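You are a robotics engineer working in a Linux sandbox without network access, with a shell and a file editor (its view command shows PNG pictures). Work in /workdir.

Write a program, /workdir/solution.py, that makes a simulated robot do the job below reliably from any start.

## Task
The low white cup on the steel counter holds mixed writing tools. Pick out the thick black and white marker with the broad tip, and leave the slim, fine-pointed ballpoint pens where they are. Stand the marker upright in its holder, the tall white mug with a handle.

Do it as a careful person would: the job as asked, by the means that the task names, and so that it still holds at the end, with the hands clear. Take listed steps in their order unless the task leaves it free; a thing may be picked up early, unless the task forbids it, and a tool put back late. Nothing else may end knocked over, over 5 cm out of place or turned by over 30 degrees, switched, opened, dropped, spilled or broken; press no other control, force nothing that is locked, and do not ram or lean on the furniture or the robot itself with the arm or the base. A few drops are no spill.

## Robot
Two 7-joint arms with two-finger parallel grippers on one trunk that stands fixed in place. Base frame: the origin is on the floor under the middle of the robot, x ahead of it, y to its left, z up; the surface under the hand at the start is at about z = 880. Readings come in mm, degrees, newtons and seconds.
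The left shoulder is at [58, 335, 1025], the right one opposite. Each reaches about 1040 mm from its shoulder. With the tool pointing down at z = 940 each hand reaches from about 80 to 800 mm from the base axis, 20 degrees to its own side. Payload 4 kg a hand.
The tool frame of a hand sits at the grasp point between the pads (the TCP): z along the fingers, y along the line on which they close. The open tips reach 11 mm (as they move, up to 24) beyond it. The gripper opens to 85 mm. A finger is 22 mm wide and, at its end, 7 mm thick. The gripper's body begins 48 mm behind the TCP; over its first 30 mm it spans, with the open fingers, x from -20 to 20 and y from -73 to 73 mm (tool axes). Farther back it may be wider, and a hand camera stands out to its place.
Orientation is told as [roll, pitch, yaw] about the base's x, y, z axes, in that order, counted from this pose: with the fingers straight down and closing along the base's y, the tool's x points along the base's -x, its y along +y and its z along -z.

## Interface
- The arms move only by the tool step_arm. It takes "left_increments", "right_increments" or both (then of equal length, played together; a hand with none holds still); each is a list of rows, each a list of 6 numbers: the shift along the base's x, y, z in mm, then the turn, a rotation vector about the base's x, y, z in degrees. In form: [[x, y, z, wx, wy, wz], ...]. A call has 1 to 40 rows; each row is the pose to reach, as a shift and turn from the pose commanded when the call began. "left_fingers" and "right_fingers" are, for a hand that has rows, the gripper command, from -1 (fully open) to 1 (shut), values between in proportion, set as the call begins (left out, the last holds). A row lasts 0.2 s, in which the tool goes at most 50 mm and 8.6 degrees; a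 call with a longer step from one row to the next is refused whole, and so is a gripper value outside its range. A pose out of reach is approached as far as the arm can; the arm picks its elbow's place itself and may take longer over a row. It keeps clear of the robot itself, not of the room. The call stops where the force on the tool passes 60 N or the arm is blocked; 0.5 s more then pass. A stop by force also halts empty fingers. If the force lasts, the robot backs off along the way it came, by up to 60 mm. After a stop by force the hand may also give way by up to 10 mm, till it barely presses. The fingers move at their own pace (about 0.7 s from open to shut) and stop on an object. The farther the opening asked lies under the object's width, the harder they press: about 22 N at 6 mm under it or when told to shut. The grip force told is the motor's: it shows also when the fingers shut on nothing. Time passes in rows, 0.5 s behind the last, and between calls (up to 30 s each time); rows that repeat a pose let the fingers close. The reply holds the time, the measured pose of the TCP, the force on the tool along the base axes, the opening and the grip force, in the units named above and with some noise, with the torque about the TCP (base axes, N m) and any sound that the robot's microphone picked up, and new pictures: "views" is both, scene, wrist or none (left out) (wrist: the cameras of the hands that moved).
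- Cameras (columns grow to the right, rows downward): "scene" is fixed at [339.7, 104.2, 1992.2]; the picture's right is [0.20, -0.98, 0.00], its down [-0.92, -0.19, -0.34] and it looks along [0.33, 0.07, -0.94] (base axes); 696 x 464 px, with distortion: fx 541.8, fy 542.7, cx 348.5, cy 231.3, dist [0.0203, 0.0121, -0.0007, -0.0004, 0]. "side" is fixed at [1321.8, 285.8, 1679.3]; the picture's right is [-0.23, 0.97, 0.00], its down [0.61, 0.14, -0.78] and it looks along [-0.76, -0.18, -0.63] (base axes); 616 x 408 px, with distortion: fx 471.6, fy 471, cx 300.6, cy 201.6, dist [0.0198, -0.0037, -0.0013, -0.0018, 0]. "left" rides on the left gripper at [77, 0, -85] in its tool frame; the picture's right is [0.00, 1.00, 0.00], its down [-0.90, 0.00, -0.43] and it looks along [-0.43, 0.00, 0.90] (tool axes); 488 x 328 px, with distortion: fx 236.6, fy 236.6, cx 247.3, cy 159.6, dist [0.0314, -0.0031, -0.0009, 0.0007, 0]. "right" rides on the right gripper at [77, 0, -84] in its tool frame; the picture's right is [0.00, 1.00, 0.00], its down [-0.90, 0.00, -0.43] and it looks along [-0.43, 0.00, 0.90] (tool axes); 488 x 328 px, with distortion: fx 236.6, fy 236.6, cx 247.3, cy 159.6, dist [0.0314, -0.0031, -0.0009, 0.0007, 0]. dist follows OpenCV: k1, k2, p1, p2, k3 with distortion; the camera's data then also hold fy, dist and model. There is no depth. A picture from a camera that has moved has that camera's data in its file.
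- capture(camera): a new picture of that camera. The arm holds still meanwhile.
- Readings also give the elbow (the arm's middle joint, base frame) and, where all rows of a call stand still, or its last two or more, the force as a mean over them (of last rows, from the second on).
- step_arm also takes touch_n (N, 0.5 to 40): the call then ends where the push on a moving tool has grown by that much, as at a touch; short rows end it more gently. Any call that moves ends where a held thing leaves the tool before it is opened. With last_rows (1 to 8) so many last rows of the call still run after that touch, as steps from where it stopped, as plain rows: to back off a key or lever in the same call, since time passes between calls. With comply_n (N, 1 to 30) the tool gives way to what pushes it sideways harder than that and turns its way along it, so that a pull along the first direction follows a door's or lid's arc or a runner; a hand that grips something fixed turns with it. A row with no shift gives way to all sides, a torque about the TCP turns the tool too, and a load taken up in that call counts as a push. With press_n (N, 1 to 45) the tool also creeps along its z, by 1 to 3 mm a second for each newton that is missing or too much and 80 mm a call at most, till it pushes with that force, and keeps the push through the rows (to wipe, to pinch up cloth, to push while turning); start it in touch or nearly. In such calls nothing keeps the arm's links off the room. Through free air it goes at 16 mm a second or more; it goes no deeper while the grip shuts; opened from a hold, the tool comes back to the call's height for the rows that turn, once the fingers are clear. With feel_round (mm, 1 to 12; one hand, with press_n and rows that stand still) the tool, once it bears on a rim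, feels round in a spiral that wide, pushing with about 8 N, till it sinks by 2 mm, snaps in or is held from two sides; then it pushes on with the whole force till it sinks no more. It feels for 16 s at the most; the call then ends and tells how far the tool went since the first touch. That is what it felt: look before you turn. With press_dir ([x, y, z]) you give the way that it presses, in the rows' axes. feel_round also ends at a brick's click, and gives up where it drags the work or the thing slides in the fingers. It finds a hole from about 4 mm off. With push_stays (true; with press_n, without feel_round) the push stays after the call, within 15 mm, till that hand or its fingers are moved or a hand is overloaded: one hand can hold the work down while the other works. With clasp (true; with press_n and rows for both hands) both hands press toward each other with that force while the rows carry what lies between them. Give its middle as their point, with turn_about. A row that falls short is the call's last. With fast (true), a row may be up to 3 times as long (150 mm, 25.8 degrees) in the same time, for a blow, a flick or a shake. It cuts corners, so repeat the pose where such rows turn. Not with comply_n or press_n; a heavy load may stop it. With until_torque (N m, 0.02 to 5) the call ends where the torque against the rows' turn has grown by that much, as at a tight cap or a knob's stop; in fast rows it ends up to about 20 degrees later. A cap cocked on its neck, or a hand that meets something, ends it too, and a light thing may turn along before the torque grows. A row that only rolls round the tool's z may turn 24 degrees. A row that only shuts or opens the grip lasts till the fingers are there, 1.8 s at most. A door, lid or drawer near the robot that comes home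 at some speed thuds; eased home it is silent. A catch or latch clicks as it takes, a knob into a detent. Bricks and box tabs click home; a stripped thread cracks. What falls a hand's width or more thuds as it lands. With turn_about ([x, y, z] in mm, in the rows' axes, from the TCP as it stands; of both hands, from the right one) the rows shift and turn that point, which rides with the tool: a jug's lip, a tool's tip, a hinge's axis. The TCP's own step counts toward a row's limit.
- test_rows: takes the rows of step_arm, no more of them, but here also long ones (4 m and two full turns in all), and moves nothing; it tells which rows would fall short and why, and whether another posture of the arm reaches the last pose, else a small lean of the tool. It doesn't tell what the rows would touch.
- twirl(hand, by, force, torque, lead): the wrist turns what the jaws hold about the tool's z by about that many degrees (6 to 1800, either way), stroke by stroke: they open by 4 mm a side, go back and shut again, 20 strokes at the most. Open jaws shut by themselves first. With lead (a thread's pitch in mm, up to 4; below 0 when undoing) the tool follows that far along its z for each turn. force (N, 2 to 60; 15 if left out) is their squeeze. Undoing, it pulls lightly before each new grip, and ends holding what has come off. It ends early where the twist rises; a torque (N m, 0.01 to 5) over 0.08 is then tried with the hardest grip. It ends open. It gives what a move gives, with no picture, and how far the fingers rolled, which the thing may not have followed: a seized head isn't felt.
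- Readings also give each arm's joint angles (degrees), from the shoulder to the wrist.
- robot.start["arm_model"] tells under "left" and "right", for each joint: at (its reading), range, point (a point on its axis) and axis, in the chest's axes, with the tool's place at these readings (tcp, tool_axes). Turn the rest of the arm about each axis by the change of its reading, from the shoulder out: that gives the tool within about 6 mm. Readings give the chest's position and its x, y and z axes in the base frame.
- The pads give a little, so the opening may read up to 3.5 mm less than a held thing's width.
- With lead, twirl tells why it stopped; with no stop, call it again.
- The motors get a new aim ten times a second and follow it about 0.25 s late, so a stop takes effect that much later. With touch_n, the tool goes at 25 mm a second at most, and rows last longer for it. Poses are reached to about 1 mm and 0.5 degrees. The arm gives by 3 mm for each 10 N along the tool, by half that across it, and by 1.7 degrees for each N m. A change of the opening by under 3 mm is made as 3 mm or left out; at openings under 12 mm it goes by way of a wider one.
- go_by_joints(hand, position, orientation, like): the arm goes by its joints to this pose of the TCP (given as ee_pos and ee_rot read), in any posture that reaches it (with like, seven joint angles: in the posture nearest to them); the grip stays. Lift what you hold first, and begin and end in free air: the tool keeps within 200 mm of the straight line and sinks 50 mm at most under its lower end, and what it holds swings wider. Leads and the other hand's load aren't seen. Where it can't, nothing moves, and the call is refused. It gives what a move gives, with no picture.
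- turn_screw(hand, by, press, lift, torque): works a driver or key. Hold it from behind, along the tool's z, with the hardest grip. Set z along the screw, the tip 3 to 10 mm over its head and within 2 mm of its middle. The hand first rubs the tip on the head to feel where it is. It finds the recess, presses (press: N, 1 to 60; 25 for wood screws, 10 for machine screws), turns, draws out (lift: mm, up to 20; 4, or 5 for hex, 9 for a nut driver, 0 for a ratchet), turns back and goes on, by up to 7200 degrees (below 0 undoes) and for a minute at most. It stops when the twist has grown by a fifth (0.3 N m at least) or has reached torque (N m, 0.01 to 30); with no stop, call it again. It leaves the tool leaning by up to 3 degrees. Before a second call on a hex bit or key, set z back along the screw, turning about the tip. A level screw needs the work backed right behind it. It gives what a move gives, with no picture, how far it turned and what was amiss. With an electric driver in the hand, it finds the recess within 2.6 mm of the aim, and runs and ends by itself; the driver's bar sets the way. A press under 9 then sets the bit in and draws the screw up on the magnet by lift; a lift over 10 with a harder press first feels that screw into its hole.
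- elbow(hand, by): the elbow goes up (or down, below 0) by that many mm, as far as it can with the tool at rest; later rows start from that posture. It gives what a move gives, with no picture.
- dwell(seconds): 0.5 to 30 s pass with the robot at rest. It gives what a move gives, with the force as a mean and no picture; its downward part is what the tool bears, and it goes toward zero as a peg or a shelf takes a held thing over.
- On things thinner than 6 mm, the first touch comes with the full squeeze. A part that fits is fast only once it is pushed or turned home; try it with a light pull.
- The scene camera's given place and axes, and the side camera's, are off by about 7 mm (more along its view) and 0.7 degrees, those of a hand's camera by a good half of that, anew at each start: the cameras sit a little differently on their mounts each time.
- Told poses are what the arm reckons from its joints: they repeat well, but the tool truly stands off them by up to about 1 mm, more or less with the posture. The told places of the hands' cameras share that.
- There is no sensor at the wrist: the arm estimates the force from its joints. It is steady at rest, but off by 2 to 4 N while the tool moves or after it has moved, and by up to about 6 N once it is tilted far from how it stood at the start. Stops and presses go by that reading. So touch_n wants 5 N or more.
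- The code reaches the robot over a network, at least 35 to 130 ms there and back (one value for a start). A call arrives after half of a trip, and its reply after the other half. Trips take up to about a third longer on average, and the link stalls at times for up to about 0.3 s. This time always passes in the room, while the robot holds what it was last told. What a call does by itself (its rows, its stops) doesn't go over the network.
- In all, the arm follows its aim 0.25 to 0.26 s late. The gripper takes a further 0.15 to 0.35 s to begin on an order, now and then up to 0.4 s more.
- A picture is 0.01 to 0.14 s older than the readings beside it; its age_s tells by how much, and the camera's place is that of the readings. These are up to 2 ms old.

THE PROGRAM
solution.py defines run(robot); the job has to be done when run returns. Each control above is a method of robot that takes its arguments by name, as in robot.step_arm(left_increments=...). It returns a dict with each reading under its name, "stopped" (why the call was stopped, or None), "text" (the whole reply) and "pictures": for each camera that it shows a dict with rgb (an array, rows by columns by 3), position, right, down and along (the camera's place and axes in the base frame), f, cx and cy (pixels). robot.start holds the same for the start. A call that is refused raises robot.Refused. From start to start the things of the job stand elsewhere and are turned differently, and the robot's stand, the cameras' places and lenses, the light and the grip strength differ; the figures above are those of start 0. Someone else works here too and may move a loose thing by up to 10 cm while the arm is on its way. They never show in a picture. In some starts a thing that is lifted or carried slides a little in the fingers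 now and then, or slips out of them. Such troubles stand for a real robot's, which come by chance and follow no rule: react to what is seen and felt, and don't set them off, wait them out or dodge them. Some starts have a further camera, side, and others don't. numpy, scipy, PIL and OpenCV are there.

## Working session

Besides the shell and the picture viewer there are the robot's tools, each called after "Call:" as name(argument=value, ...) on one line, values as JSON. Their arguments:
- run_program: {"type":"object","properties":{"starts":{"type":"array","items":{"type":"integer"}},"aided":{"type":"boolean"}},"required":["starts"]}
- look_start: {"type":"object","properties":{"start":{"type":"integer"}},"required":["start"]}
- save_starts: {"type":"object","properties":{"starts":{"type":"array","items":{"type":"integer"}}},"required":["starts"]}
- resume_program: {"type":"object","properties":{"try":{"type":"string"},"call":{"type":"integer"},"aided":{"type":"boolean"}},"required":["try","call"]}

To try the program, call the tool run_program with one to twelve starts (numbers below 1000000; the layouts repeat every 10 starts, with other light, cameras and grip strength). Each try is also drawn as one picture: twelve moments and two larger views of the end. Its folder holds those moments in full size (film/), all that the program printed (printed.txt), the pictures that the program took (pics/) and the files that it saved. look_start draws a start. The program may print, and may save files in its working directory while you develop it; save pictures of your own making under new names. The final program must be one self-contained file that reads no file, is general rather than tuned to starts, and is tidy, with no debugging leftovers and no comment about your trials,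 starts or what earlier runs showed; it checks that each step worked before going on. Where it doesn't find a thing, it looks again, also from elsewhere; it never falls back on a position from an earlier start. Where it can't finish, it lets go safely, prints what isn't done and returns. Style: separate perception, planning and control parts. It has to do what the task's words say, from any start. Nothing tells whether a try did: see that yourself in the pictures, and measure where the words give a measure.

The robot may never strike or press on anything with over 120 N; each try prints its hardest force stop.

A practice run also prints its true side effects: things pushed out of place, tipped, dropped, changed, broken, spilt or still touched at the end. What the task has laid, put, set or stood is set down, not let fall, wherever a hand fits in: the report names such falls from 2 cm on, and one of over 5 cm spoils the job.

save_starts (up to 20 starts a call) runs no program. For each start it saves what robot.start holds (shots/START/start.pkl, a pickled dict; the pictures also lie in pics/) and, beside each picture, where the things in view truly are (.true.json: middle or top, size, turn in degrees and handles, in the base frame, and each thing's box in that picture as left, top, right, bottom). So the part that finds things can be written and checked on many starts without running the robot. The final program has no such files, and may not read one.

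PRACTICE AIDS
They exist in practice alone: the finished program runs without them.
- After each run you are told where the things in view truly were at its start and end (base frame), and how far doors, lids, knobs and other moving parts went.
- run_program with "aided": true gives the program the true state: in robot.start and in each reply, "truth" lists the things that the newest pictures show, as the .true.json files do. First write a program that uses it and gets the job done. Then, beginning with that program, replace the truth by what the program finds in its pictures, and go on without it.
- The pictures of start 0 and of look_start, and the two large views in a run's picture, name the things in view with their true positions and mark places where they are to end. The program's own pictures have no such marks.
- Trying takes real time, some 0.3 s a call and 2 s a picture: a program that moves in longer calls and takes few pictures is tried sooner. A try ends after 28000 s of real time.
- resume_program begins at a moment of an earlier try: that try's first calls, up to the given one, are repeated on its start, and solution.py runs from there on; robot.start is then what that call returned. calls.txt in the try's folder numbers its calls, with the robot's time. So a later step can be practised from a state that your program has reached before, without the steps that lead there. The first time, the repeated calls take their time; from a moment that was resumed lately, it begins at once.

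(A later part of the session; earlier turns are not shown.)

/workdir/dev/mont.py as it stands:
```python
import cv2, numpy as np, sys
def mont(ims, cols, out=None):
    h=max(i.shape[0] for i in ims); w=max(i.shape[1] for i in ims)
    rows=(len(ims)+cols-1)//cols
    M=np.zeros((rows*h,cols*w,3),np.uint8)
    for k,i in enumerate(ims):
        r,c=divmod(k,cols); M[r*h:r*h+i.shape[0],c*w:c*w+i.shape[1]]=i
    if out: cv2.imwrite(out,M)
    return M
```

View /workdir/dev/m_a.png

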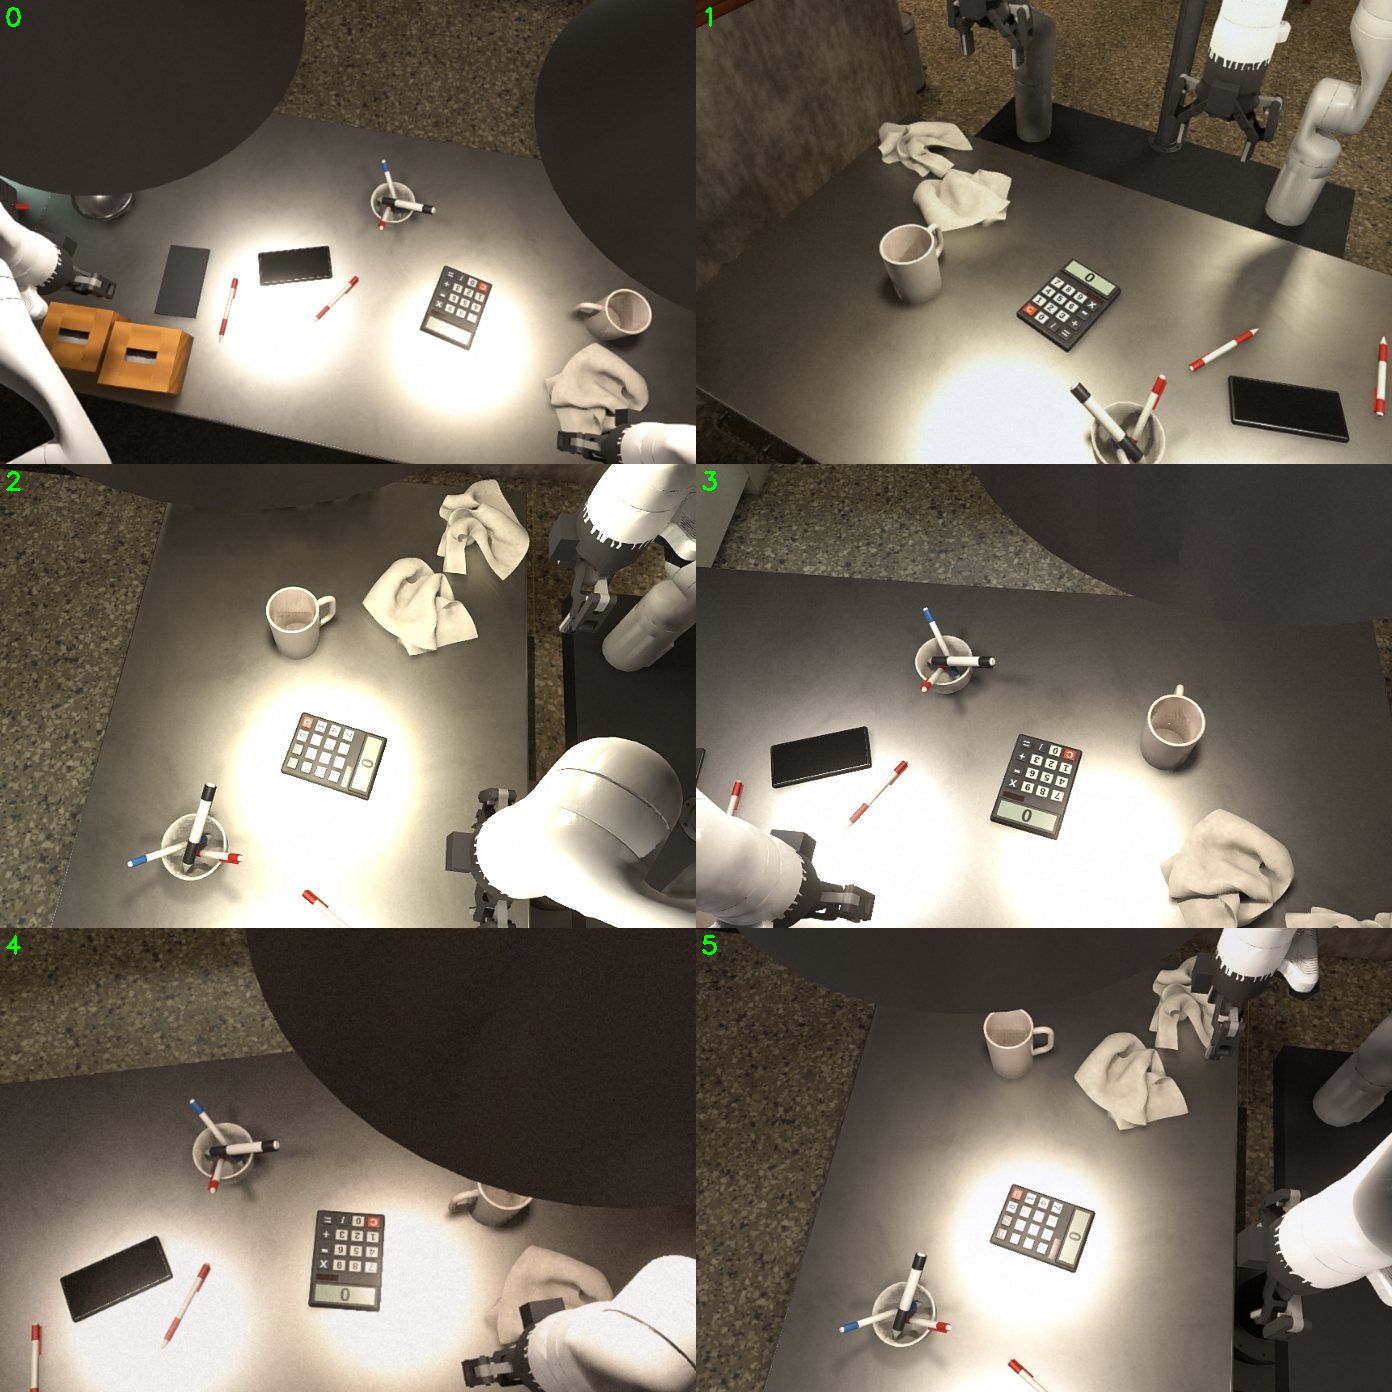

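View /workdir/dev/m_b.png

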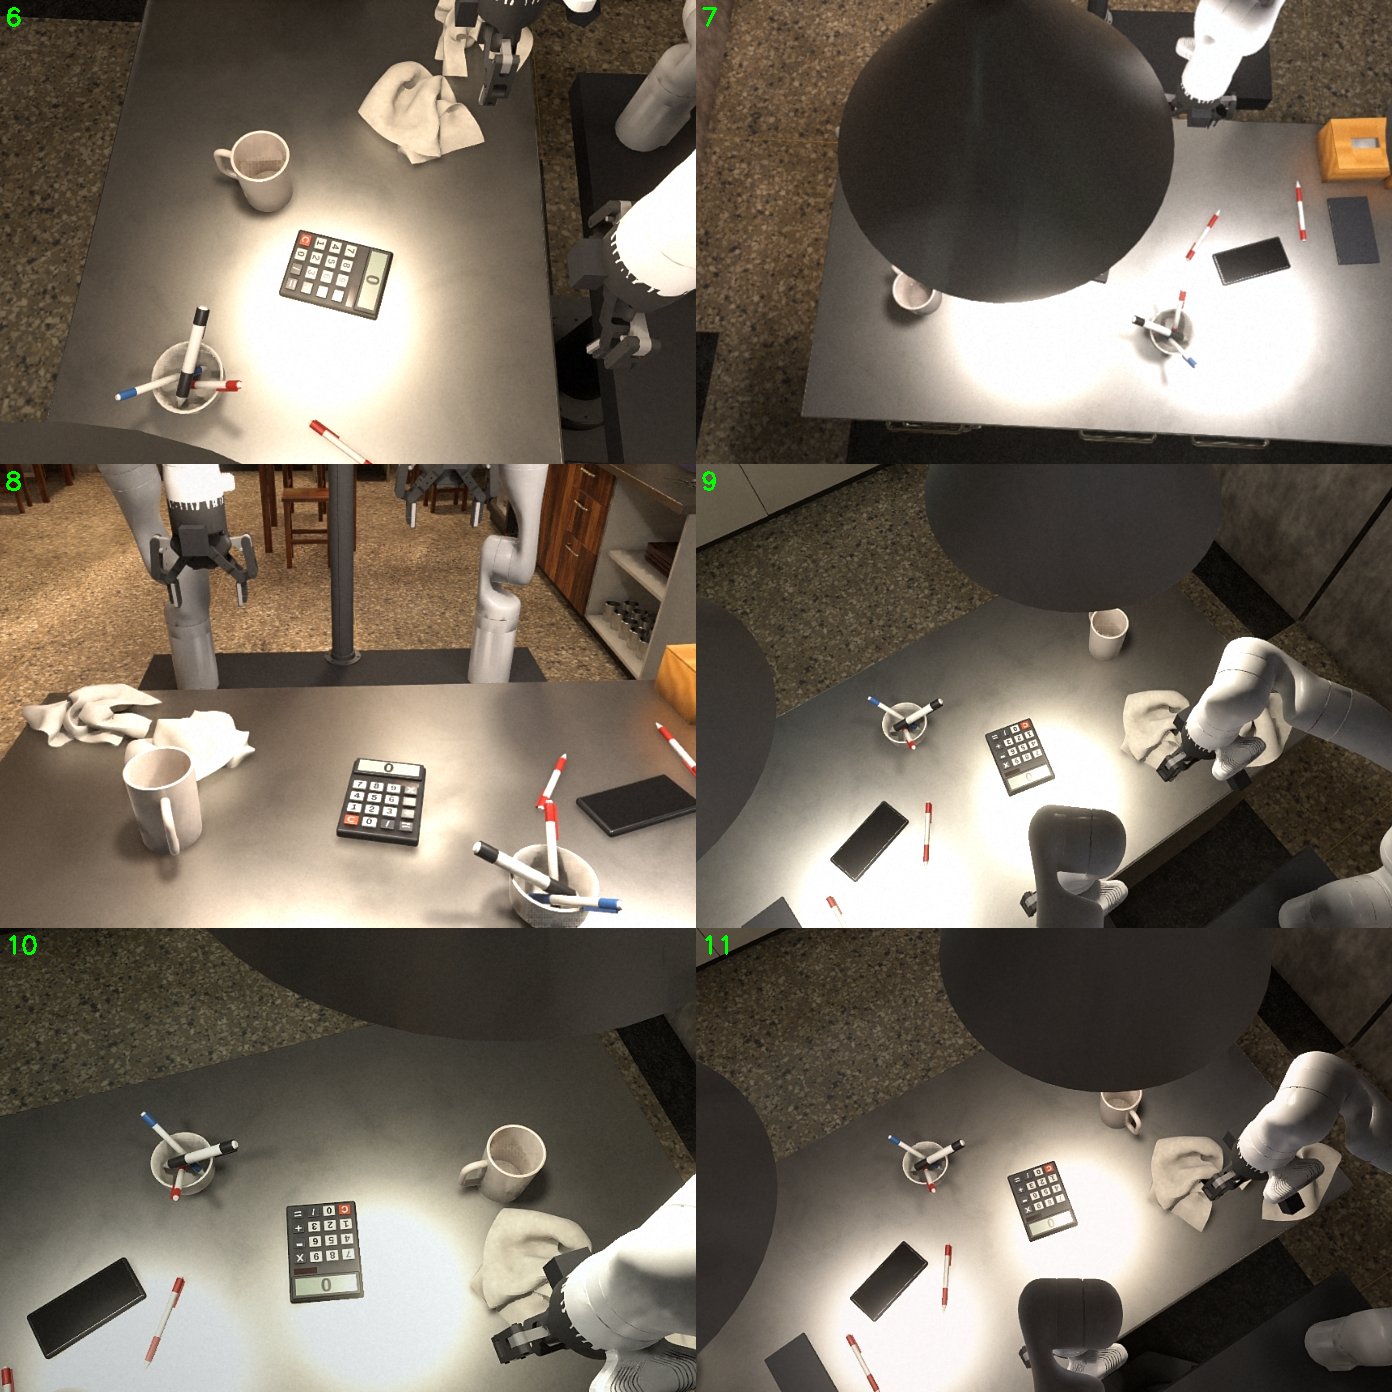

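```bash
cd /workdir; python3 -c "
import pickle,json,glob
for s in range(20):
    st=pickle.load(open(f'shots/{s}/start.pkl','rb'))
    T={}
    for f in glob.glob(f'shots/{s}/pics/*.true.json'):
        for t in json.load(open(f))['things']:
            T[(t['name'],str(t.get('centre',t.get('top'))))]=t
    print(s, list(st['pictures']), st['left_ee_pos'], st['right_ee_pos'], st['chest position'], st['pictures']['scene']['position'])
    for k,t in T.items():
        if any(w in k[0] for w in ('marker','mug','cup','pen')): print('   ',{a:b for a,b in t.items() if a!='box'})
    if s<10: print('     ', sorted(set(k[0] for k in T)))
"
```

```text
0 ['scene', 'right', 'left', 'side'] [461.6, 583.9, 1132.3] [382.4, -255.2, 1136.6] [0.0, -0.0, 1024.9] [ 339.7  104.2 1992.2]
    {'name': 'board marker', 'centre': [797.0, 84.0, 938.0], 'size': [140.0, 18.0, 16.0], 'yaw': -103.0, 'tilt': 42, 'foot_top_z': [897.0, 980.0]}
    {'name': 'mug', 'top': [646.0, -359.0, 886.0], 'size': [51.0, 51.0], 'yaw': 88.0}
    {'name': 'ballpoint pen', 'centre': [515.0, 403.0, 885.0], 'size': [140.0, 13.0, 10.0], 'yaw': 2.0, 'tilt': 0, 'foot_top_z': [880.0, 890.0]}
    {'name': 'mug', 'centre': [647.0, -341.0, 936.0], 'size': [121.0, 82.0, 112.0], 'yaw': 88.0, 'tilt': 0, 'foot_top_z': [880.0, 992.0], 'handles': [[648.0, -287.0, 944.0]]}
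      ['ballpoint pen', 'board marker', 'calculator eight key', 'calculator four key', 'calculator seven key', 'dish cloth', 'mug', 'order book', 'order book cover', 'payment notice', 'rice cooker lever', 'steel basin', 'tissue box']
1 ['scene', 'right', 'left', 'side'] [426.8, 171.6, 1133.4] [408.2, -211.2, 1167.1] [0.1, -0.0, 1024.7] [1092.9  240.2 1611.9]
    {'name': 'board marker', 'centre': [797.0, 184.0, 938.0], 'size': [140.0, 18.0, 16.0], 'yaw': -103.0, 'tilt': 42, 'foot_top_z': [897.0, 980.0]}
    {'name': 'mug', 'top': [700.0, -205.0, 886.0], 'size': [51.0, 51.0], 'yaw': 179.0}
    {'name': 'ballpoint pen', 'centre': [579.0, 289.0, 885.0], 'size': [140.0, 13.0, 10.0], 'yaw': -32.0, 'tilt': 0, 'foot_top_z': [880.0, 890.0]}
      ['ballpoint pen', 'board marker', 'calculator', 'calculator eight key', 'calculator five key', 'calculator four key', 'calculator minus key', 'calculator nine key', 'calculator plus key', 'calculator seven key', 'calculator six key', 'calculator three key', 'calculator times key', 'dish cloth', 'mug']
2 ['scene', 'right', 'left', 'side'] [428.6, 166.9, 1138.5] [339.5, -163.1, 1189.1] [0.0, -0.1, 1024.7] [ 572.1  239.7 1788. ]
    {'name': 'board marker', 'centre': [797.0, 134.0, 938.0], 'size': [140.0, 18.0, 16.0], 'yaw': -103.0, 'tilt': 42, 'foot_top_z': [897.0, 980.0]}
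    {'name': 'mug', 'top': [704.0, -212.0, 886.0], 'size': [51.0, 51.0], 'yaw': -144.0}
    {'name': 'ballpoint pen', 'centre': [579.0, 239.0, 885.0], 'size': [140.0, 13.0, 10.0], 'yaw': -32.0, 'tilt': 0, 'foot_top_z': [880.0, 890.0]}
      ['ballpoint pen', 'board marker', 'calculator', 'calculator eight key', 'calculator five key', 'calculator four key', 'calculator minus key', 'calculator nine key', 'calculator plus key', 'calculator seven key', 'calculator six key', 'calculator three key', 'calculator times key', 'dish cloth', 'mobile phone', 'mug']
3 ['scene', 'right', 'left', 'side'] [430.9, 160.4, 1104.9] [330.7, -179.9, 1188.0] [0.1, 0.0, 1024.6] [ 351.1  -97.9 1803.5]
    {'name': 'board marker', 'centre': [847.0, 84.0, 938.0], 'size': [140.0, 18.0, 16.0], 'yaw': -103.0, 'tilt': 42, 'foot_top_z': [897.0, 980.0]}
    {'name': 'mug', 'top': [745.0, -259.0, 886.0], 'size': [51.0, 51.0], 'yaw': -10.0}
    {'name': 'ballpoint pen', 'centre': [629.0, 189.0, 885.0], 'size': [140.0, 13.0, 10.0], 'yaw': -32.0, 'tilt': 0, 'foot_top_z': [880.0, 890.0]}
    {'name': 'ballpoint pen', 'centre': [565.0, 403.0, 885.0], 'size': [140.0, 13.0, 10.0], 'yaw': 2.0, 'tilt': 0, 'foot_top_z': [880.0, 890.0]}
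      ['ballpoint pen', 'board marker', 'calculator', 'calculator eight key', 'calculator five key', 'calculator minus key', 'calculator nine key', 'calculator plus key', 'calculator seven key', 'calculator six key', 'calculator three key', 'calculator times key', 'dish cloth', 'mobile phone', 'mug']
4 ['scene', 'right', 'left', 'side'] [354.8, 124.1, 1150.0] [425.2, -175.2, 1125.5] [-0.2, -0.0, 1024.8] [ 420.1   17.  1810.6]
    {'name': 'board marker', 'centre': [797.0, 134.0, 938.0], 'size': [140.0, 18.0, 16.0], 'yaw': -103.0, 'tilt': 42, 'foot_top_z': [897.0, 980.0]}
    {'name': 'mug', 'top': [674.0, -248.0, 886.0], 'size': [51.0, 51.0], 'yaw': 96.0}
    {'name': 'mug', 'centre': [672.0, -230.0, 936.0], 'size': [121.0, 82.0, 112.0], 'yaw': 96.0, 'tilt': 0, 'foot_top_z': [880.0, 992.0], 'handles': [[666.0, -177.0, 944.0]]}
      ['board marker', 'calculator', 'calculator clear key', 'calculator eight key', 'calculator five key', 'calculator four key', 'calculator nine key', 'calculator one key', 'calculator seven key', 'calculator six key', 'calculator times key', 'calculator two key', 'calculator zero key', 'dish cloth', 'mug']
5 ['scene', 'right', 'left', 'side'] [353.0, 130.4, 1174.0] [404.0, -219.4, 1129.3] [-0.1, -0.2, 1024.8] [ 572.7  271.5 1814.6]
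    {'name': 'board marker', 'centre': [797.0, 184.0, 938.0], 'size': [140.0, 18.0, 16.0], 'yaw': -103.0, 'tilt': 42, 'foot_top_z': [897.0, 980.0]}
    {'name': 'mug', 'top': [715.0, -268.0, 886.0], 'size': [51.0, 51.0], 'yaw': -165.0}
    {'name': 'mug', 'centre': [697.0, -273.0, 936.0], 'size': [121.0, 82.0, 112.0], 'yaw': -165.0, 'tilt': 0, 'foot_top_z': [880.0, 992.0], 'handles': [[645.0, -287.0, 944.0]]}
    {'name': 'ballpoint pen', 'centre': [579.0, 289.0, 885.0], 'size': [140.0, 13.0, 10.0], 'yaw': -32.0, 'tilt': 0, 'foot_top_z': [880.0, 890.0]}
      ['ballpoint pen', 'board marker', 'calculator', 'calculator eight key', 'calculator five key', 'calculator four key', 'calculator minus key', 'calculator nine key', 'calculator one key', 'calculator seven key', 'calculator six key', 'calculator times key', 'dish cloth', 'mug']
6 ['scene', 'right', 'left', 'side'] [343.4, 153.2, 1163.2] [435.7, -146.8, 1143.6] [0.1, 0.0, 1024.7] [ 577.5  343.2 1757.5]
    {'name': 'board marker', 'centre': [797.0, 184.0, 938.0], 'size': [140.0, 18.0, 16.0], 'yaw': -103.0, 'tilt': 42, 'foot_top_z': [897.0, 980.0]}
    {'name': 'mug', 'top': [731.0, -96.0, 886.0], 'size': [51.0, 51.0], 'yaw': -13.0}
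    {'name': 'mug', 'centre': [749.0, -100.0, 936.0], 'size': [121.0, 82.0, 112.0], 'yaw': -13.0, 'tilt': 0, 'foot_top_z': [880.0, 992.0], 'handles': [[801.0, -112.0, 944.0]]}
      ['board marker', 'calculator', 'calculator clear key', 'calculator eight key', 'calculator five key', 'calculator four key', 'calculator nine key', 'calculator one key', 'calculator seven key', 'calculator six key', 'calculator times key', 'calculator two key', 'dish cloth', 'mug']
7 ['scene', 'right', 'left', 'side'] [435.6, 147.1, 1139.1] [407.5, -212.4, 1128.3] [-0.1, -0.1, 1024.7] [ 960.8  -90.3 2191. ]
    {'name': 'board marker', 'centre': [797.0, 134.0, 938.0], 'size': [140.0, 18.0, 16.0], 'yaw': -103.0, 'tilt': 42, 'foot_top_z': [897.0, 980.0]}
    {'name': 'mug', 'top': [746.0, -360.0, 886.0], 'size': [51.0, 51.0], 'yaw': -132.0}
    {'name': 'ballpoint pen', 'centre': [579.0, 239.0, 885.0], 'size': [140.0, 13.0, 10.0], 'yaw': -32.0, 'tilt': 0, 'foot_top_z': [880.0, 890.0]}
      ['ballpoint pen', 'board marker', 'calculator', 'calculator eight key', 'calculator five key', 'calculator four key', 'calculator minus key', 'calculator nine key', 'calculator plus key', 'calculator seven key', 'calculator six key', 'calculator three key', 'calculator times key', 'dish cloth', 'mug']
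8 ['scene', 'right', 'left', 'side'] [348.2, 142.8, 1197.5] [411.5, -206.1, 1105.3] [-0.2, 0.1, 1024.8] [1253.1  -32.2 1471.7]
    {'name': 'board marker', 'centre': [797.0, 184.0, 938.0], 'size': [140.0, 18.0, 16.0], 'yaw': -103.0, 'tilt': 42, 'foot_top_z': [897.0, 980.0]}
    {'name': 'mug', 'top': [660.0, -243.0, 886.0], 'size': [51.0, 51.0], 'yaw': 18.0}
    {'name': 'mug', 'centre': [678.0, -238.0, 936.0], 'size': [121.0, 82.0, 112.0], 'yaw': 18.0, 'tilt': 0, 'foot_top_z': [880.0, 992.0], 'handles': [[729.0, -221.0, 944.0]]}
      ['board marker', 'calculator', 'calculator clear key', 'calculator eight key', 'calculator five key', 'calculator four key', 'calculator nine key', 'calculator one key', 'calculator seven key', 'calculator six key', 'calculator two key', 'calculator zero key', 'dish cloth', 'mug']
9 ['scene', 'right', 'left', 'side'] [363.0, 98.9, 1162.0] [413.6, -202.4, 1140.2] [-0.1, 0.2, 1024.8] [ 259.5  226.8 2141.1]
    {'name': 'board marker', 'centre': [847.0, 134.0, 938.0], 'size': [140.0, 18.0, 16.0], 'yaw': -103.0, 'tilt': 42, 'foot_top_z': [897.0, 980.0]}
    {'name': 'mug', 'top': [782.0, -328.0, 886.0], 'size': [51.0, 51.0], 'yaw': -6.0}
    {'name': 'ballpoint pen', 'centre': [629.0, 239.0, 885.0], 'size': [140.0, 13.0, 10.0], 'yaw': -32.0, 'tilt': 0, 'foot_top_z': [880.0, 890.0]}
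      ['ballpoint pen', 'board marker', 'calculator', 'calculator clear key', 'calculator eight key', 'calculator five key', 'calculator four key', 'calculator nine key', 'calculator one key', 'calculator seven key', 'calculator six key', 'calculator times key', 'calculator two key', 'dish cloth', 'mug']
10 ['scene', 'right', 'left', 'side'] [364.1, 95.4, 1142.1] [385.8, -249.5, 1145.3] [0.1, 0.1, 1024.8] [ 342.3  -15.1 1796.2]
    {'name': 'board marker', 'centre': [797.0, 84.0, 938.0], 'size': [140.0, 18.0, 16.0], 'yaw': -103.0, 'tilt': 42, 'foot_top_z': [897.0, 980.0]}
    {'name': 'mug', 'top': [646.0, -359.0, 886.0], 'size': [51.0, 51.0], 'yaw': 88.0}
    {'name': 'ballpoint pen', 'centre': [579.0, 189.0, 885.0], 'size': [140.0, 13.0, 10.0], 'yaw': -32.0, 'tilt': 0, 'foot_top_z': [880.0, 890.0]}
    {'name': 'mug', 'centre': [647.0, -340.0, 936.0], 'size': [121.0, 82.0, 112.0], 'yaw': 88.0, 'tilt': 0, 'foot_top_z': [880.0, 992.0], 'handles': [[649.0, -287.0, 944.0]]}
11 ['scene', 'right', 'left', 'side'] [343.4, 154.3, 1179.2] [406.5, -215.4, 1166.2] [0.1, -0.2, 1024.7] [ 289.3  204.3 2132.4]
    {'name': 'board marker', 'centre': [797.0, 184.0, 938.0], 'size': [140.0, 18.0, 16.0], 'yaw': -103.0, 'tilt': 42, 'foot_top_z': [897.0, 980.0]}
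    {'name': 'mug', 'top': [700.0, -205.0, 886.0], 'size': [51.0, 51.0], 'yaw': 179.0}
    {'name': 'mug', 'centre': [681.0, -205.0, 936.0], 'size': [121.0, 82.0, 112.0], 'yaw': 179.0, 'tilt': 0, 'foot_top_z': [880.0, 992.0], 'handles': [[628.0, -204.0, 944.0]]}
    {'name': 'ballpoint pen', 'centre': [579.0, 289.0, 885.0], 'size': [140.0, 13.0, 10.0], 'yaw': -32.0, 'tilt': 0, 'foot_top_z': [880.0, 890.0]}
12 ['scene', 'right', 'left', 'side'] [419.2, 188.4, 1161.9] [322.0, -195.4, 1213.4] [-0.1, 0.2, 1024.9] [ 711.3  250.6 1781.7]
    {'name': 'board marker', 'centre': [797.0, 134.0, 938.0], 'size': [140.0, 18.0, 16.0], 'yaw': -103.0, 'tilt': 42, 'foot_top_z': [897.0, 980.0]}
    {'name': 'mug', 'top': [704.0, -212.0, 886.0], 'size': [51.0, 51.0], 'yaw': -144.0}
    {'name': 'ballpoint pen', 'centre': [579.0, 239.0, 885.0], 'size': [140.0, 13.0, 10.0], 'yaw': -32.0, 'tilt': 0, 'foot_top_z': [880.0, 890.0]}
    {'name': 'ballpoint pen', 'centre': [515.0, 453.0, 885.0], 'size': [140.0, 13.0, 10.0], 'yaw': 2.0, 'tilt': 0, 'foot_top_z': [880.0, 890.0]}
13 ['scene', 'right', 'left', 'side'] [446.2, 111.3, 1105.2] [420.1, -186.8, 1105.3] [0.0, 0.0, 1024.7] [ 740.8  217.2 1754.7]
    {'name': 'board marker', 'centre': [847.0, 84.0, 938.0], 'size': [140.0, 18.0, 16.0], 'yaw': -103.0, 'tilt': 42, 'foot_top_z': [897.0, 980.0]}
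    {'name': 'mug', 'top': [745.0, -259.0, 886.0], 'size': [51.0, 51.0], 'yaw': -10.0}
    {'name': 'ballpoint pen', 'centre': [629.0, 189.0, 885.0], 'size': [140.0, 13.0, 10.0], 'yaw': -32.0, 'tilt': 0, 'foot_top_z': [880.0, 890.0]}
14 ['scene', 'right', 'left', 'side'] [362.0, 103.2, 1173.8] [342.2, -155.8, 1203.0] [0.2, -0.2, 1024.7] [ 413.4  204.8 1776.2]
    {'name': 'board marker', 'centre': [797.0, 134.0, 938.0], 'size': [140.0, 18.0, 16.0], 'yaw': -103.0, 'tilt': 42, 'foot_top_z': [897.0, 980.0]}
    {'name': 'mug', 'top': [674.0, -248.0, 886.0], 'size': [51.0, 51.0], 'yaw': 96.0}
    {'name': 'ballpoint pen', 'centre': [579.0, 239.0, 885.0], 'size': [140.0, 13.0, 10.0], 'yaw': -32.0, 'tilt': 0, 'foot_top_z': [880.0, 890.0]}
15 ['scene', 'right', 'left', 'side'] [419.4, 188.1, 1159.6] [327.8, -185.1, 1187.5] [0.1, 0.2, 1024.8] [ 311.2  -38.6 1832.7]
    {'name': 'board marker', 'centre': [797.0, 184.0, 938.0], 'size': [140.0, 18.0, 16.0], 'yaw': -103.0, 'tilt': 42, 'foot_top_z': [897.0, 980.0]}
    {'name': 'mug', 'top': [715.0, -268.0, 886.0], 'size': [51.0, 51.0], 'yaw': -165.0}
    {'name': 'ballpoint pen', 'centre': [579.0, 289.0, 885.0], 'size': [140.0, 13.0, 10.0], 'yaw': -32.0, 'tilt': 0, 'foot_top_z': [880.0, 890.0]}
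16 ['scene', 'right', 'left', 'side'] [335.5, 170.1, 1210.8] [433.5, -153.9, 1146.0] [0.1, -0.2, 1024.9] [ 492.4  301.6 1771.6]
    {'name': 'board marker', 'centre': [797.0, 184.0, 938.0], 'size': [140.0, 18.0, 16.0], 'yaw': -103.0, 'tilt': 42, 'foot_top_z': [897.0, 980.0]}
    {'name': 'mug', 'top': [731.0, -96.0, 886.0], 'size': [51.0, 51.0], 'yaw': -13.0}
    {'name': 'mug', 'centre': [749.0, -100.0, 936.0], 'size': [121.0, 82.0, 112.0], 'yaw': -13.0, 'tilt': 0, 'foot_top_z': [880.0, 992.0], 'handles': [[801.0, -112.0, 944.0]]}
17 ['scene', 'right', 'left', 'side'] [448.9, 601.4, 1104.0] [310.3, -213.4, 1228.6] [-0.1, 0.0, 1024.6] [ 161.7   80.  1995. ]
    {'name': 'board marker', 'centre': [797.0, 134.0, 938.0], 'size': [140.0, 18.0, 16.0], 'yaw': -103.0, 'tilt': 42, 'foot_top_z': [897.0, 980.0]}
    {'name': 'mug', 'top': [746.0, -360.0, 886.0], 'size': [51.0, 51.0], 'yaw': -132.0}
    {'name': 'ballpoint pen', 'centre': [515.0, 453.0, 885.0], 'size': [140.0, 13.0, 10.0], 'yaw': 2.0, 'tilt': 0, 'foot_top_z': [880.0, 890.0]}
    {'name': 'ballpoint pen', 'centre': [579.0, 239.0, 885.0], 'size': [140.0, 13.0, 10.0], 'yaw': -32.0, 'tilt': 0, 'foot_top_z': [880.0, 890.0]}
18 ['scene', 'right', 'left', 'side'] [433.5, 153.0, 1104.8] [339.5, -161.0, 1169.8] [0.2, 0.1, 1024.6] [ 863.6 -618.9 1475.8]
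    {'name': 'board marker', 'centre': [797.0, 184.0, 938.0], 'size': [140.0, 18.0, 16.0], 'yaw': -103.0, 'tilt': 42, 'foot_top_z': [897.0, 980.0]}
    {'name': 'mug', 'top': [660.0, -243.0, 886.0], 'size': [51.0, 51.0], 'yaw': 18.0}
    {'name': 'ballpoint pen', 'centre': [579.0, 289.0, 885.0], 'size': [140.0, 13.0, 10.0], 'yaw': -32.0, 'tilt': 0, 'foot_top_z': [880.0, 890.0]}
19 ['scene', 'right', 'left', 'side'] [439.9, 134.6, 1104.8] [398.1, -230.4, 1167.6] [-0.1, -0.0, 1024.7] [ 372.4 -104.1 1837.3]
    {'name': 'board marker', 'centre': [847.0, 134.0, 938.0], 'size': [140.0, 18.0, 16.0], 'yaw': -103.0, 'tilt': 42, 'foot_top_z': [897.0, 980.0]}
    {'name': 'mug', 'top': [782.0, -328.0, 886.0], 'size': [51.0, 51.0], 'yaw': -6.0}
    {'name': 'ballpoint pen', 'centre': [629.0, 239.0, 885.0], 'size': [140.0, 13.0, 10.0], 'yaw': -32.0, 'tilt': 0, 'foot_top_z': [880.0, 890.0]}
```

```bash
cd /workdir; python3 -c "
import sys; sys.path.insert(0,'dev')
from mont import *
ims=[]
for s in range(0,12):
    i=cv2.imread(f'shots/{s}/pics/000_side.png'); cv2.putText(i,str(s),(5,25),0,0.8,(0,255,0),2); ims.append(i)
mont(ims,3,f'dev/m_a.png')
ims=[]
for s in range(0,8):
  for c in ('left','right'):
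    i=cv2.imread(f'shots/{s}/pics/000_{c}.png'); cv2.putText(i,str(s),(5,25),0,0.8,(0,255,0),2); ims.append(i)
mont(ims,4,f'dev/m_b.png')
"
```

```text
(no output)
```

View /workdir/dev/m_a.png

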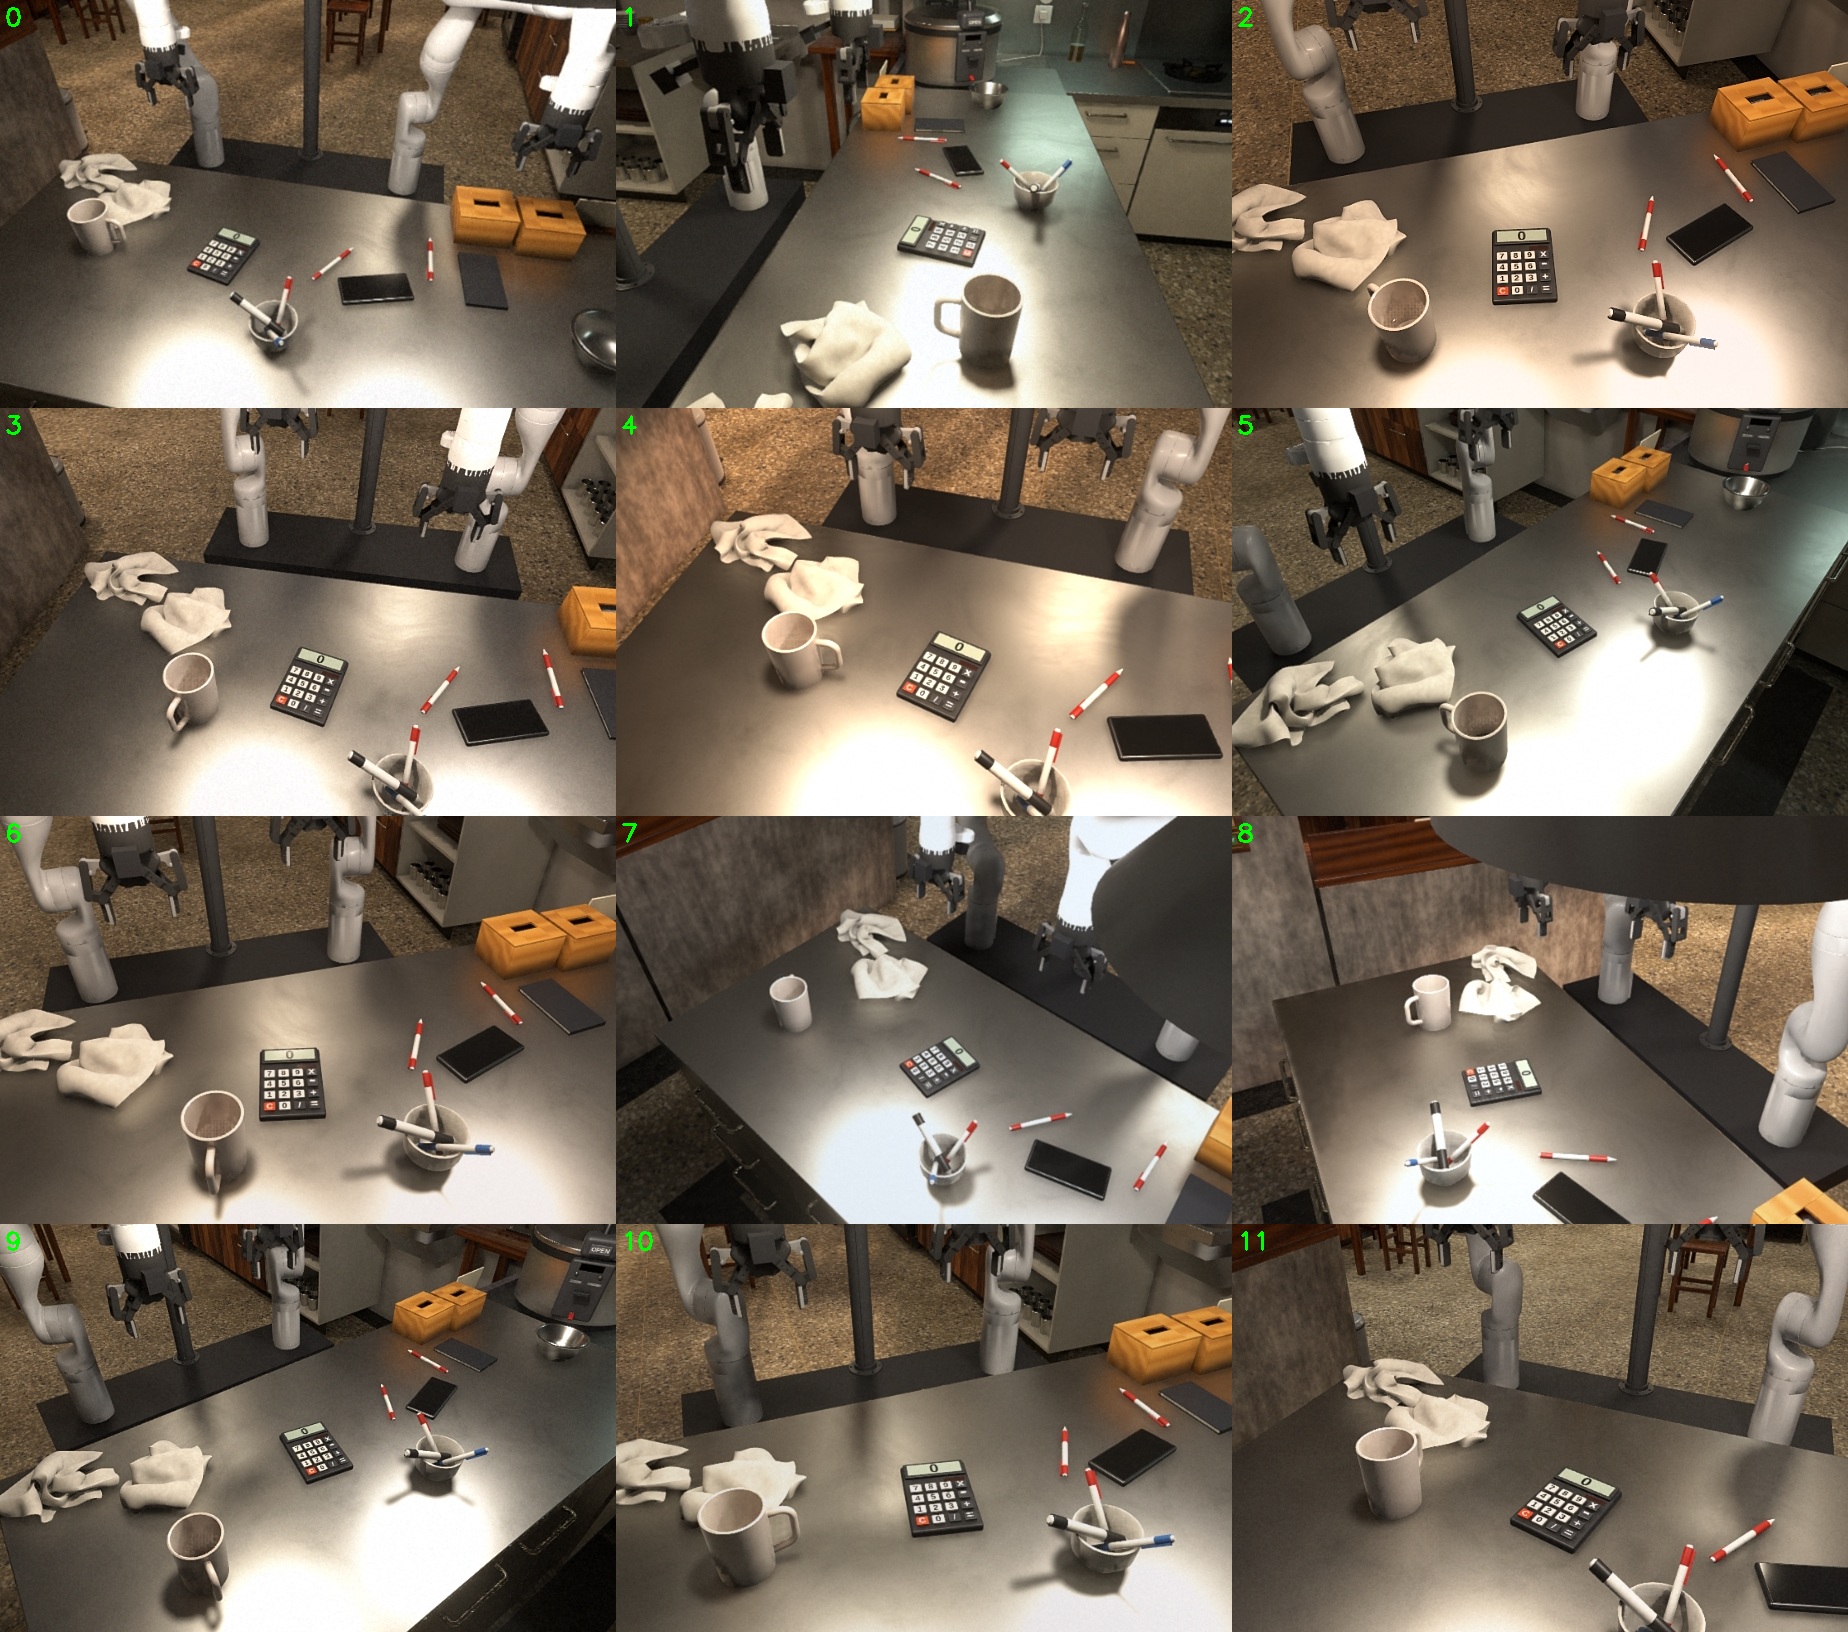

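View /workdir/dev/m_b.png

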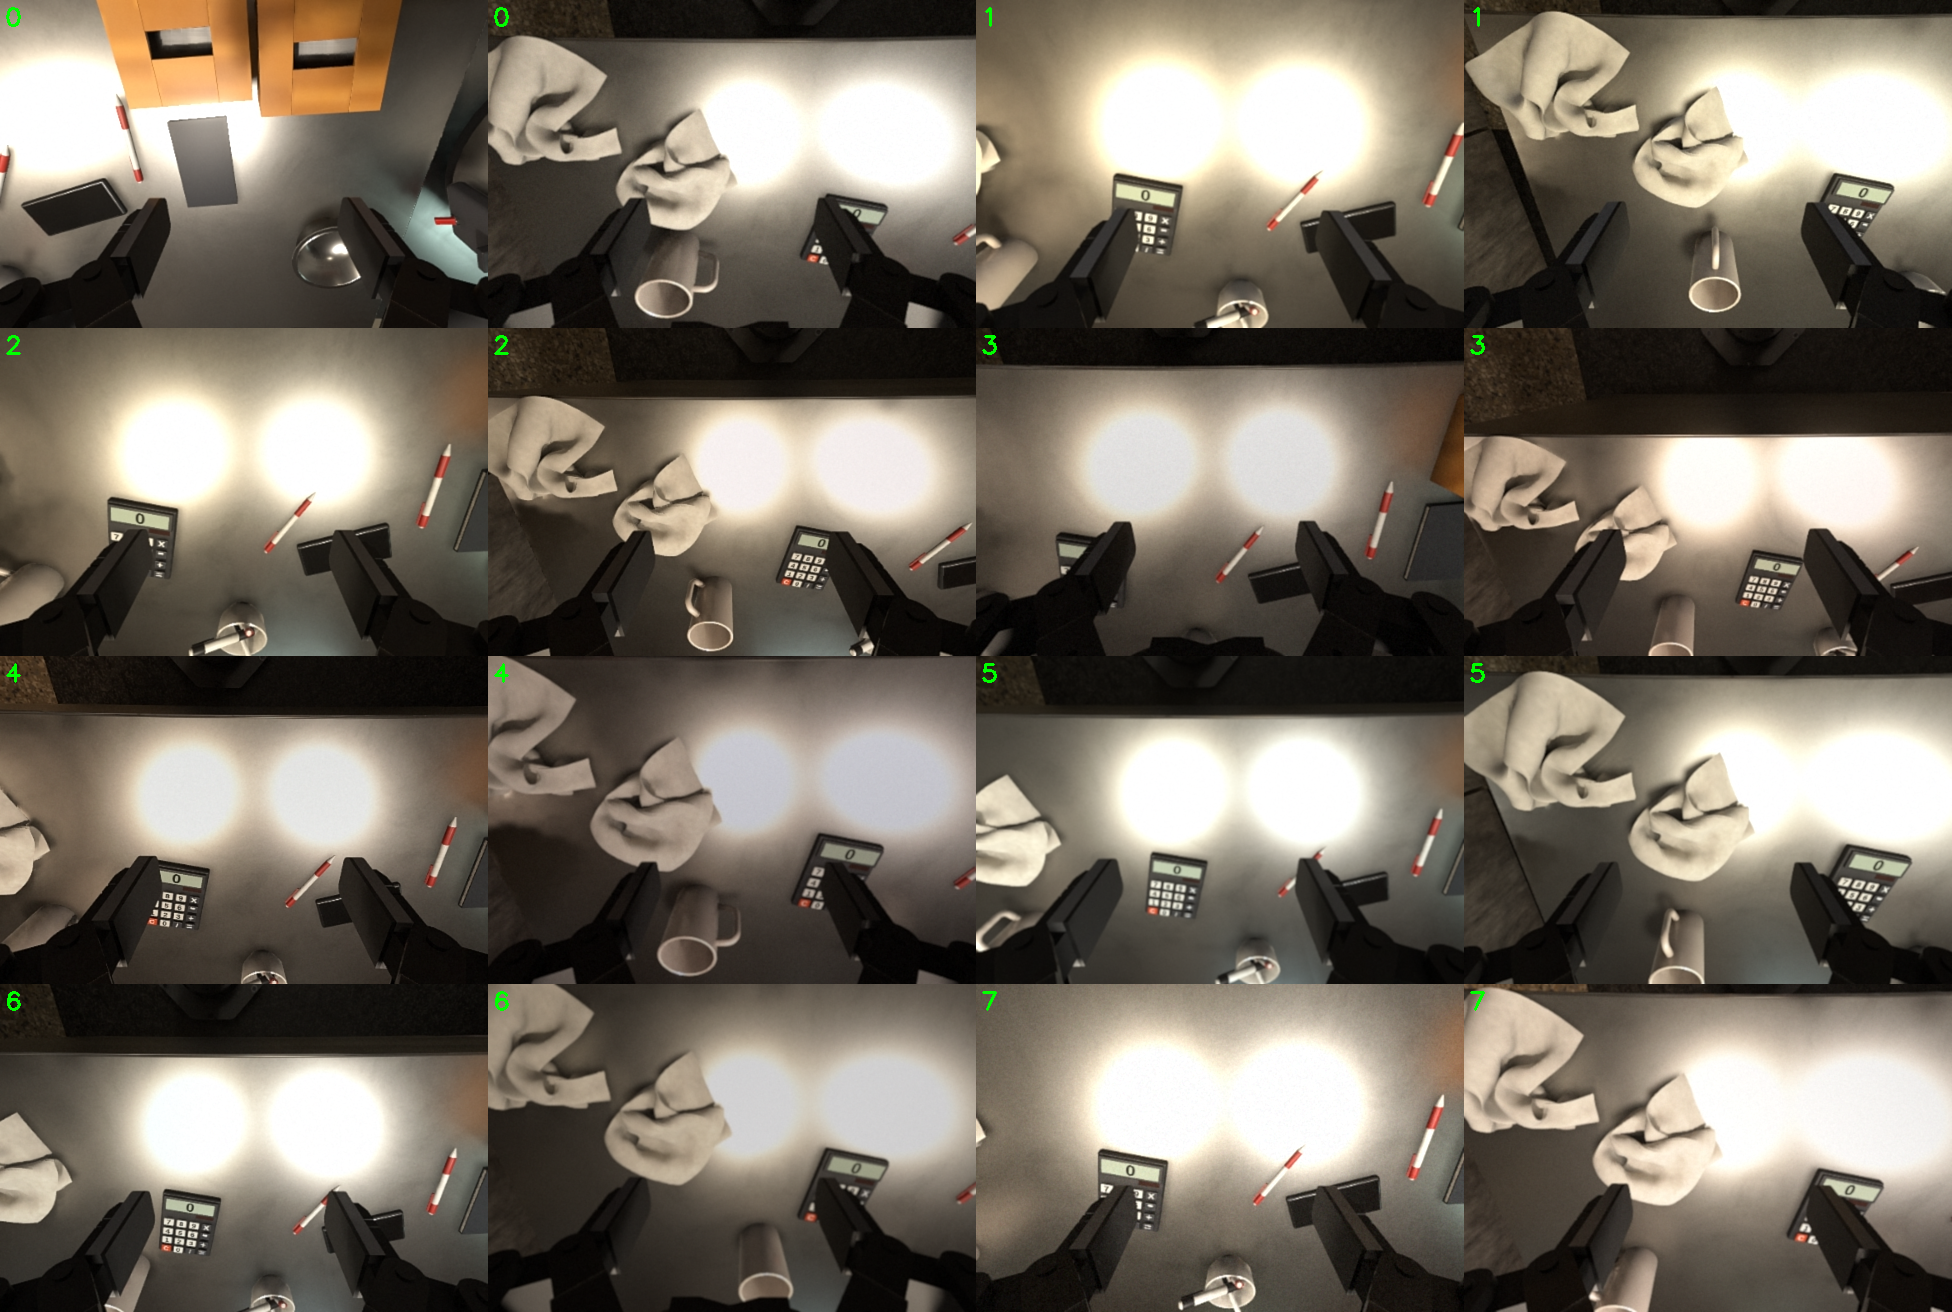

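```bash
cd /workdir; cat > dev/cam.py <<'E'
import numpy as np, cv2, pickle, json, glob
def proj(p, X):
    X=np.asarray(X,float)-np.asarray(p['position'])
    z=X@np.asarray(p['along']); x=X@np.asarray(p['right'])/z; y=X@np.asarray(p['down'])/z
    k1,k2,p1,p2,k3=p['dist']; r=x*x+y*y; g=1+k1*r+k2*r*r+k3*r**3
    return np.stack([p['cx']+p['f']*(x*g+2*p1*x*y+p2*(r+2*x*x)), p['cy']+p['fy']*(y*g+p1*(r+2*y*y)+2*p2*x*y)],-1)
def ray(p, uv):
    K=np.array([[p['f'],0,p['cx']],[0,p['fy'],p['cy']],[0,0,1]])
    n=cv2.undistortPoints(np.asarray(uv,float).reshape(-1,1,2),K,np.asarray(p['dist'],float)).reshape(-1,2)
    d=n[:,:1]*np.asarray(p['right'])+n[:,1:]*np.asarray(p['down'])+np.asarray(p['along'])
    return d/np.linalg.norm(d,axis=1,keepdims=True)
def start(s): return pickle.load(open(f'/workdir/shots/{s}/start.pkl','rb'))
def truth(s):
    T={}
    for f in glob.glob(f'/workdir/shots/{s}/pics/*.true.json'):
        for t in json.load(open(f))['things']:
            T[t['name']+('_top' if 'top' in t else '')]=t
    return T
E
python3 -c "
import sys; sys.path.insert(0,'dev')
from mont import *; from cam import *
ims=[]
for s,c in ((2,'scene'),(6,'scene'),(3,'scene'),(8,'scene'),(10,'side'),(6,'side'),(8,'side'),(1,'side'),(18,'scene')):
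    p=start(s)['pictures'][c]; u,v=proj(p,truth(s)['board marker']['centre'])
    i=cv2.getRectSubPix(p['rgb'][...,::-1].copy(),(150,150),(u,v))
    ims.append(cv2.resize(i,None,fx=4,fy=4,interpolation=cv2.INTER_CUBIC))
mont(ims,3,'dev/m_a.png')
"
python3 - <<'E'
import sys; sys.path.insert(0,'/workdir/dev')
from cam import *
from scipy.optimize import least_squares
# lamp rim: points on the lower outline in two scene views of the same stand
def fit(views):
    def res(q):
        out=[]
        for s,uv,off in views:
            p=start(s)['pictures']['scene']; d=ray(p,uv); o=p['position']
            X=o+d*((q[2]-o[2])/d[:,2:])
            out+=list(np.hypot(X[:,0]-q[0]-off[0],X[:,1]-q[1]-off[1])-q[3])
        return out
    r=least_squares(res,[800,-200,1600,150]); print(r.x.round(),np.abs(r.fun).max())
fit([(7,[(143,150),(200,257),(300,302),(420,258),(477,150)],(0,0)),
     (4,[(246,0),(300,114),(450,226),(600,272),(694,280)],(0,0)),
     (0,[(535,110),(560,38),(580,235),(694,310)],(0,-50))])
E
```

```text
[ 666. -148. 1551.  187.] 5.434530381509546
```

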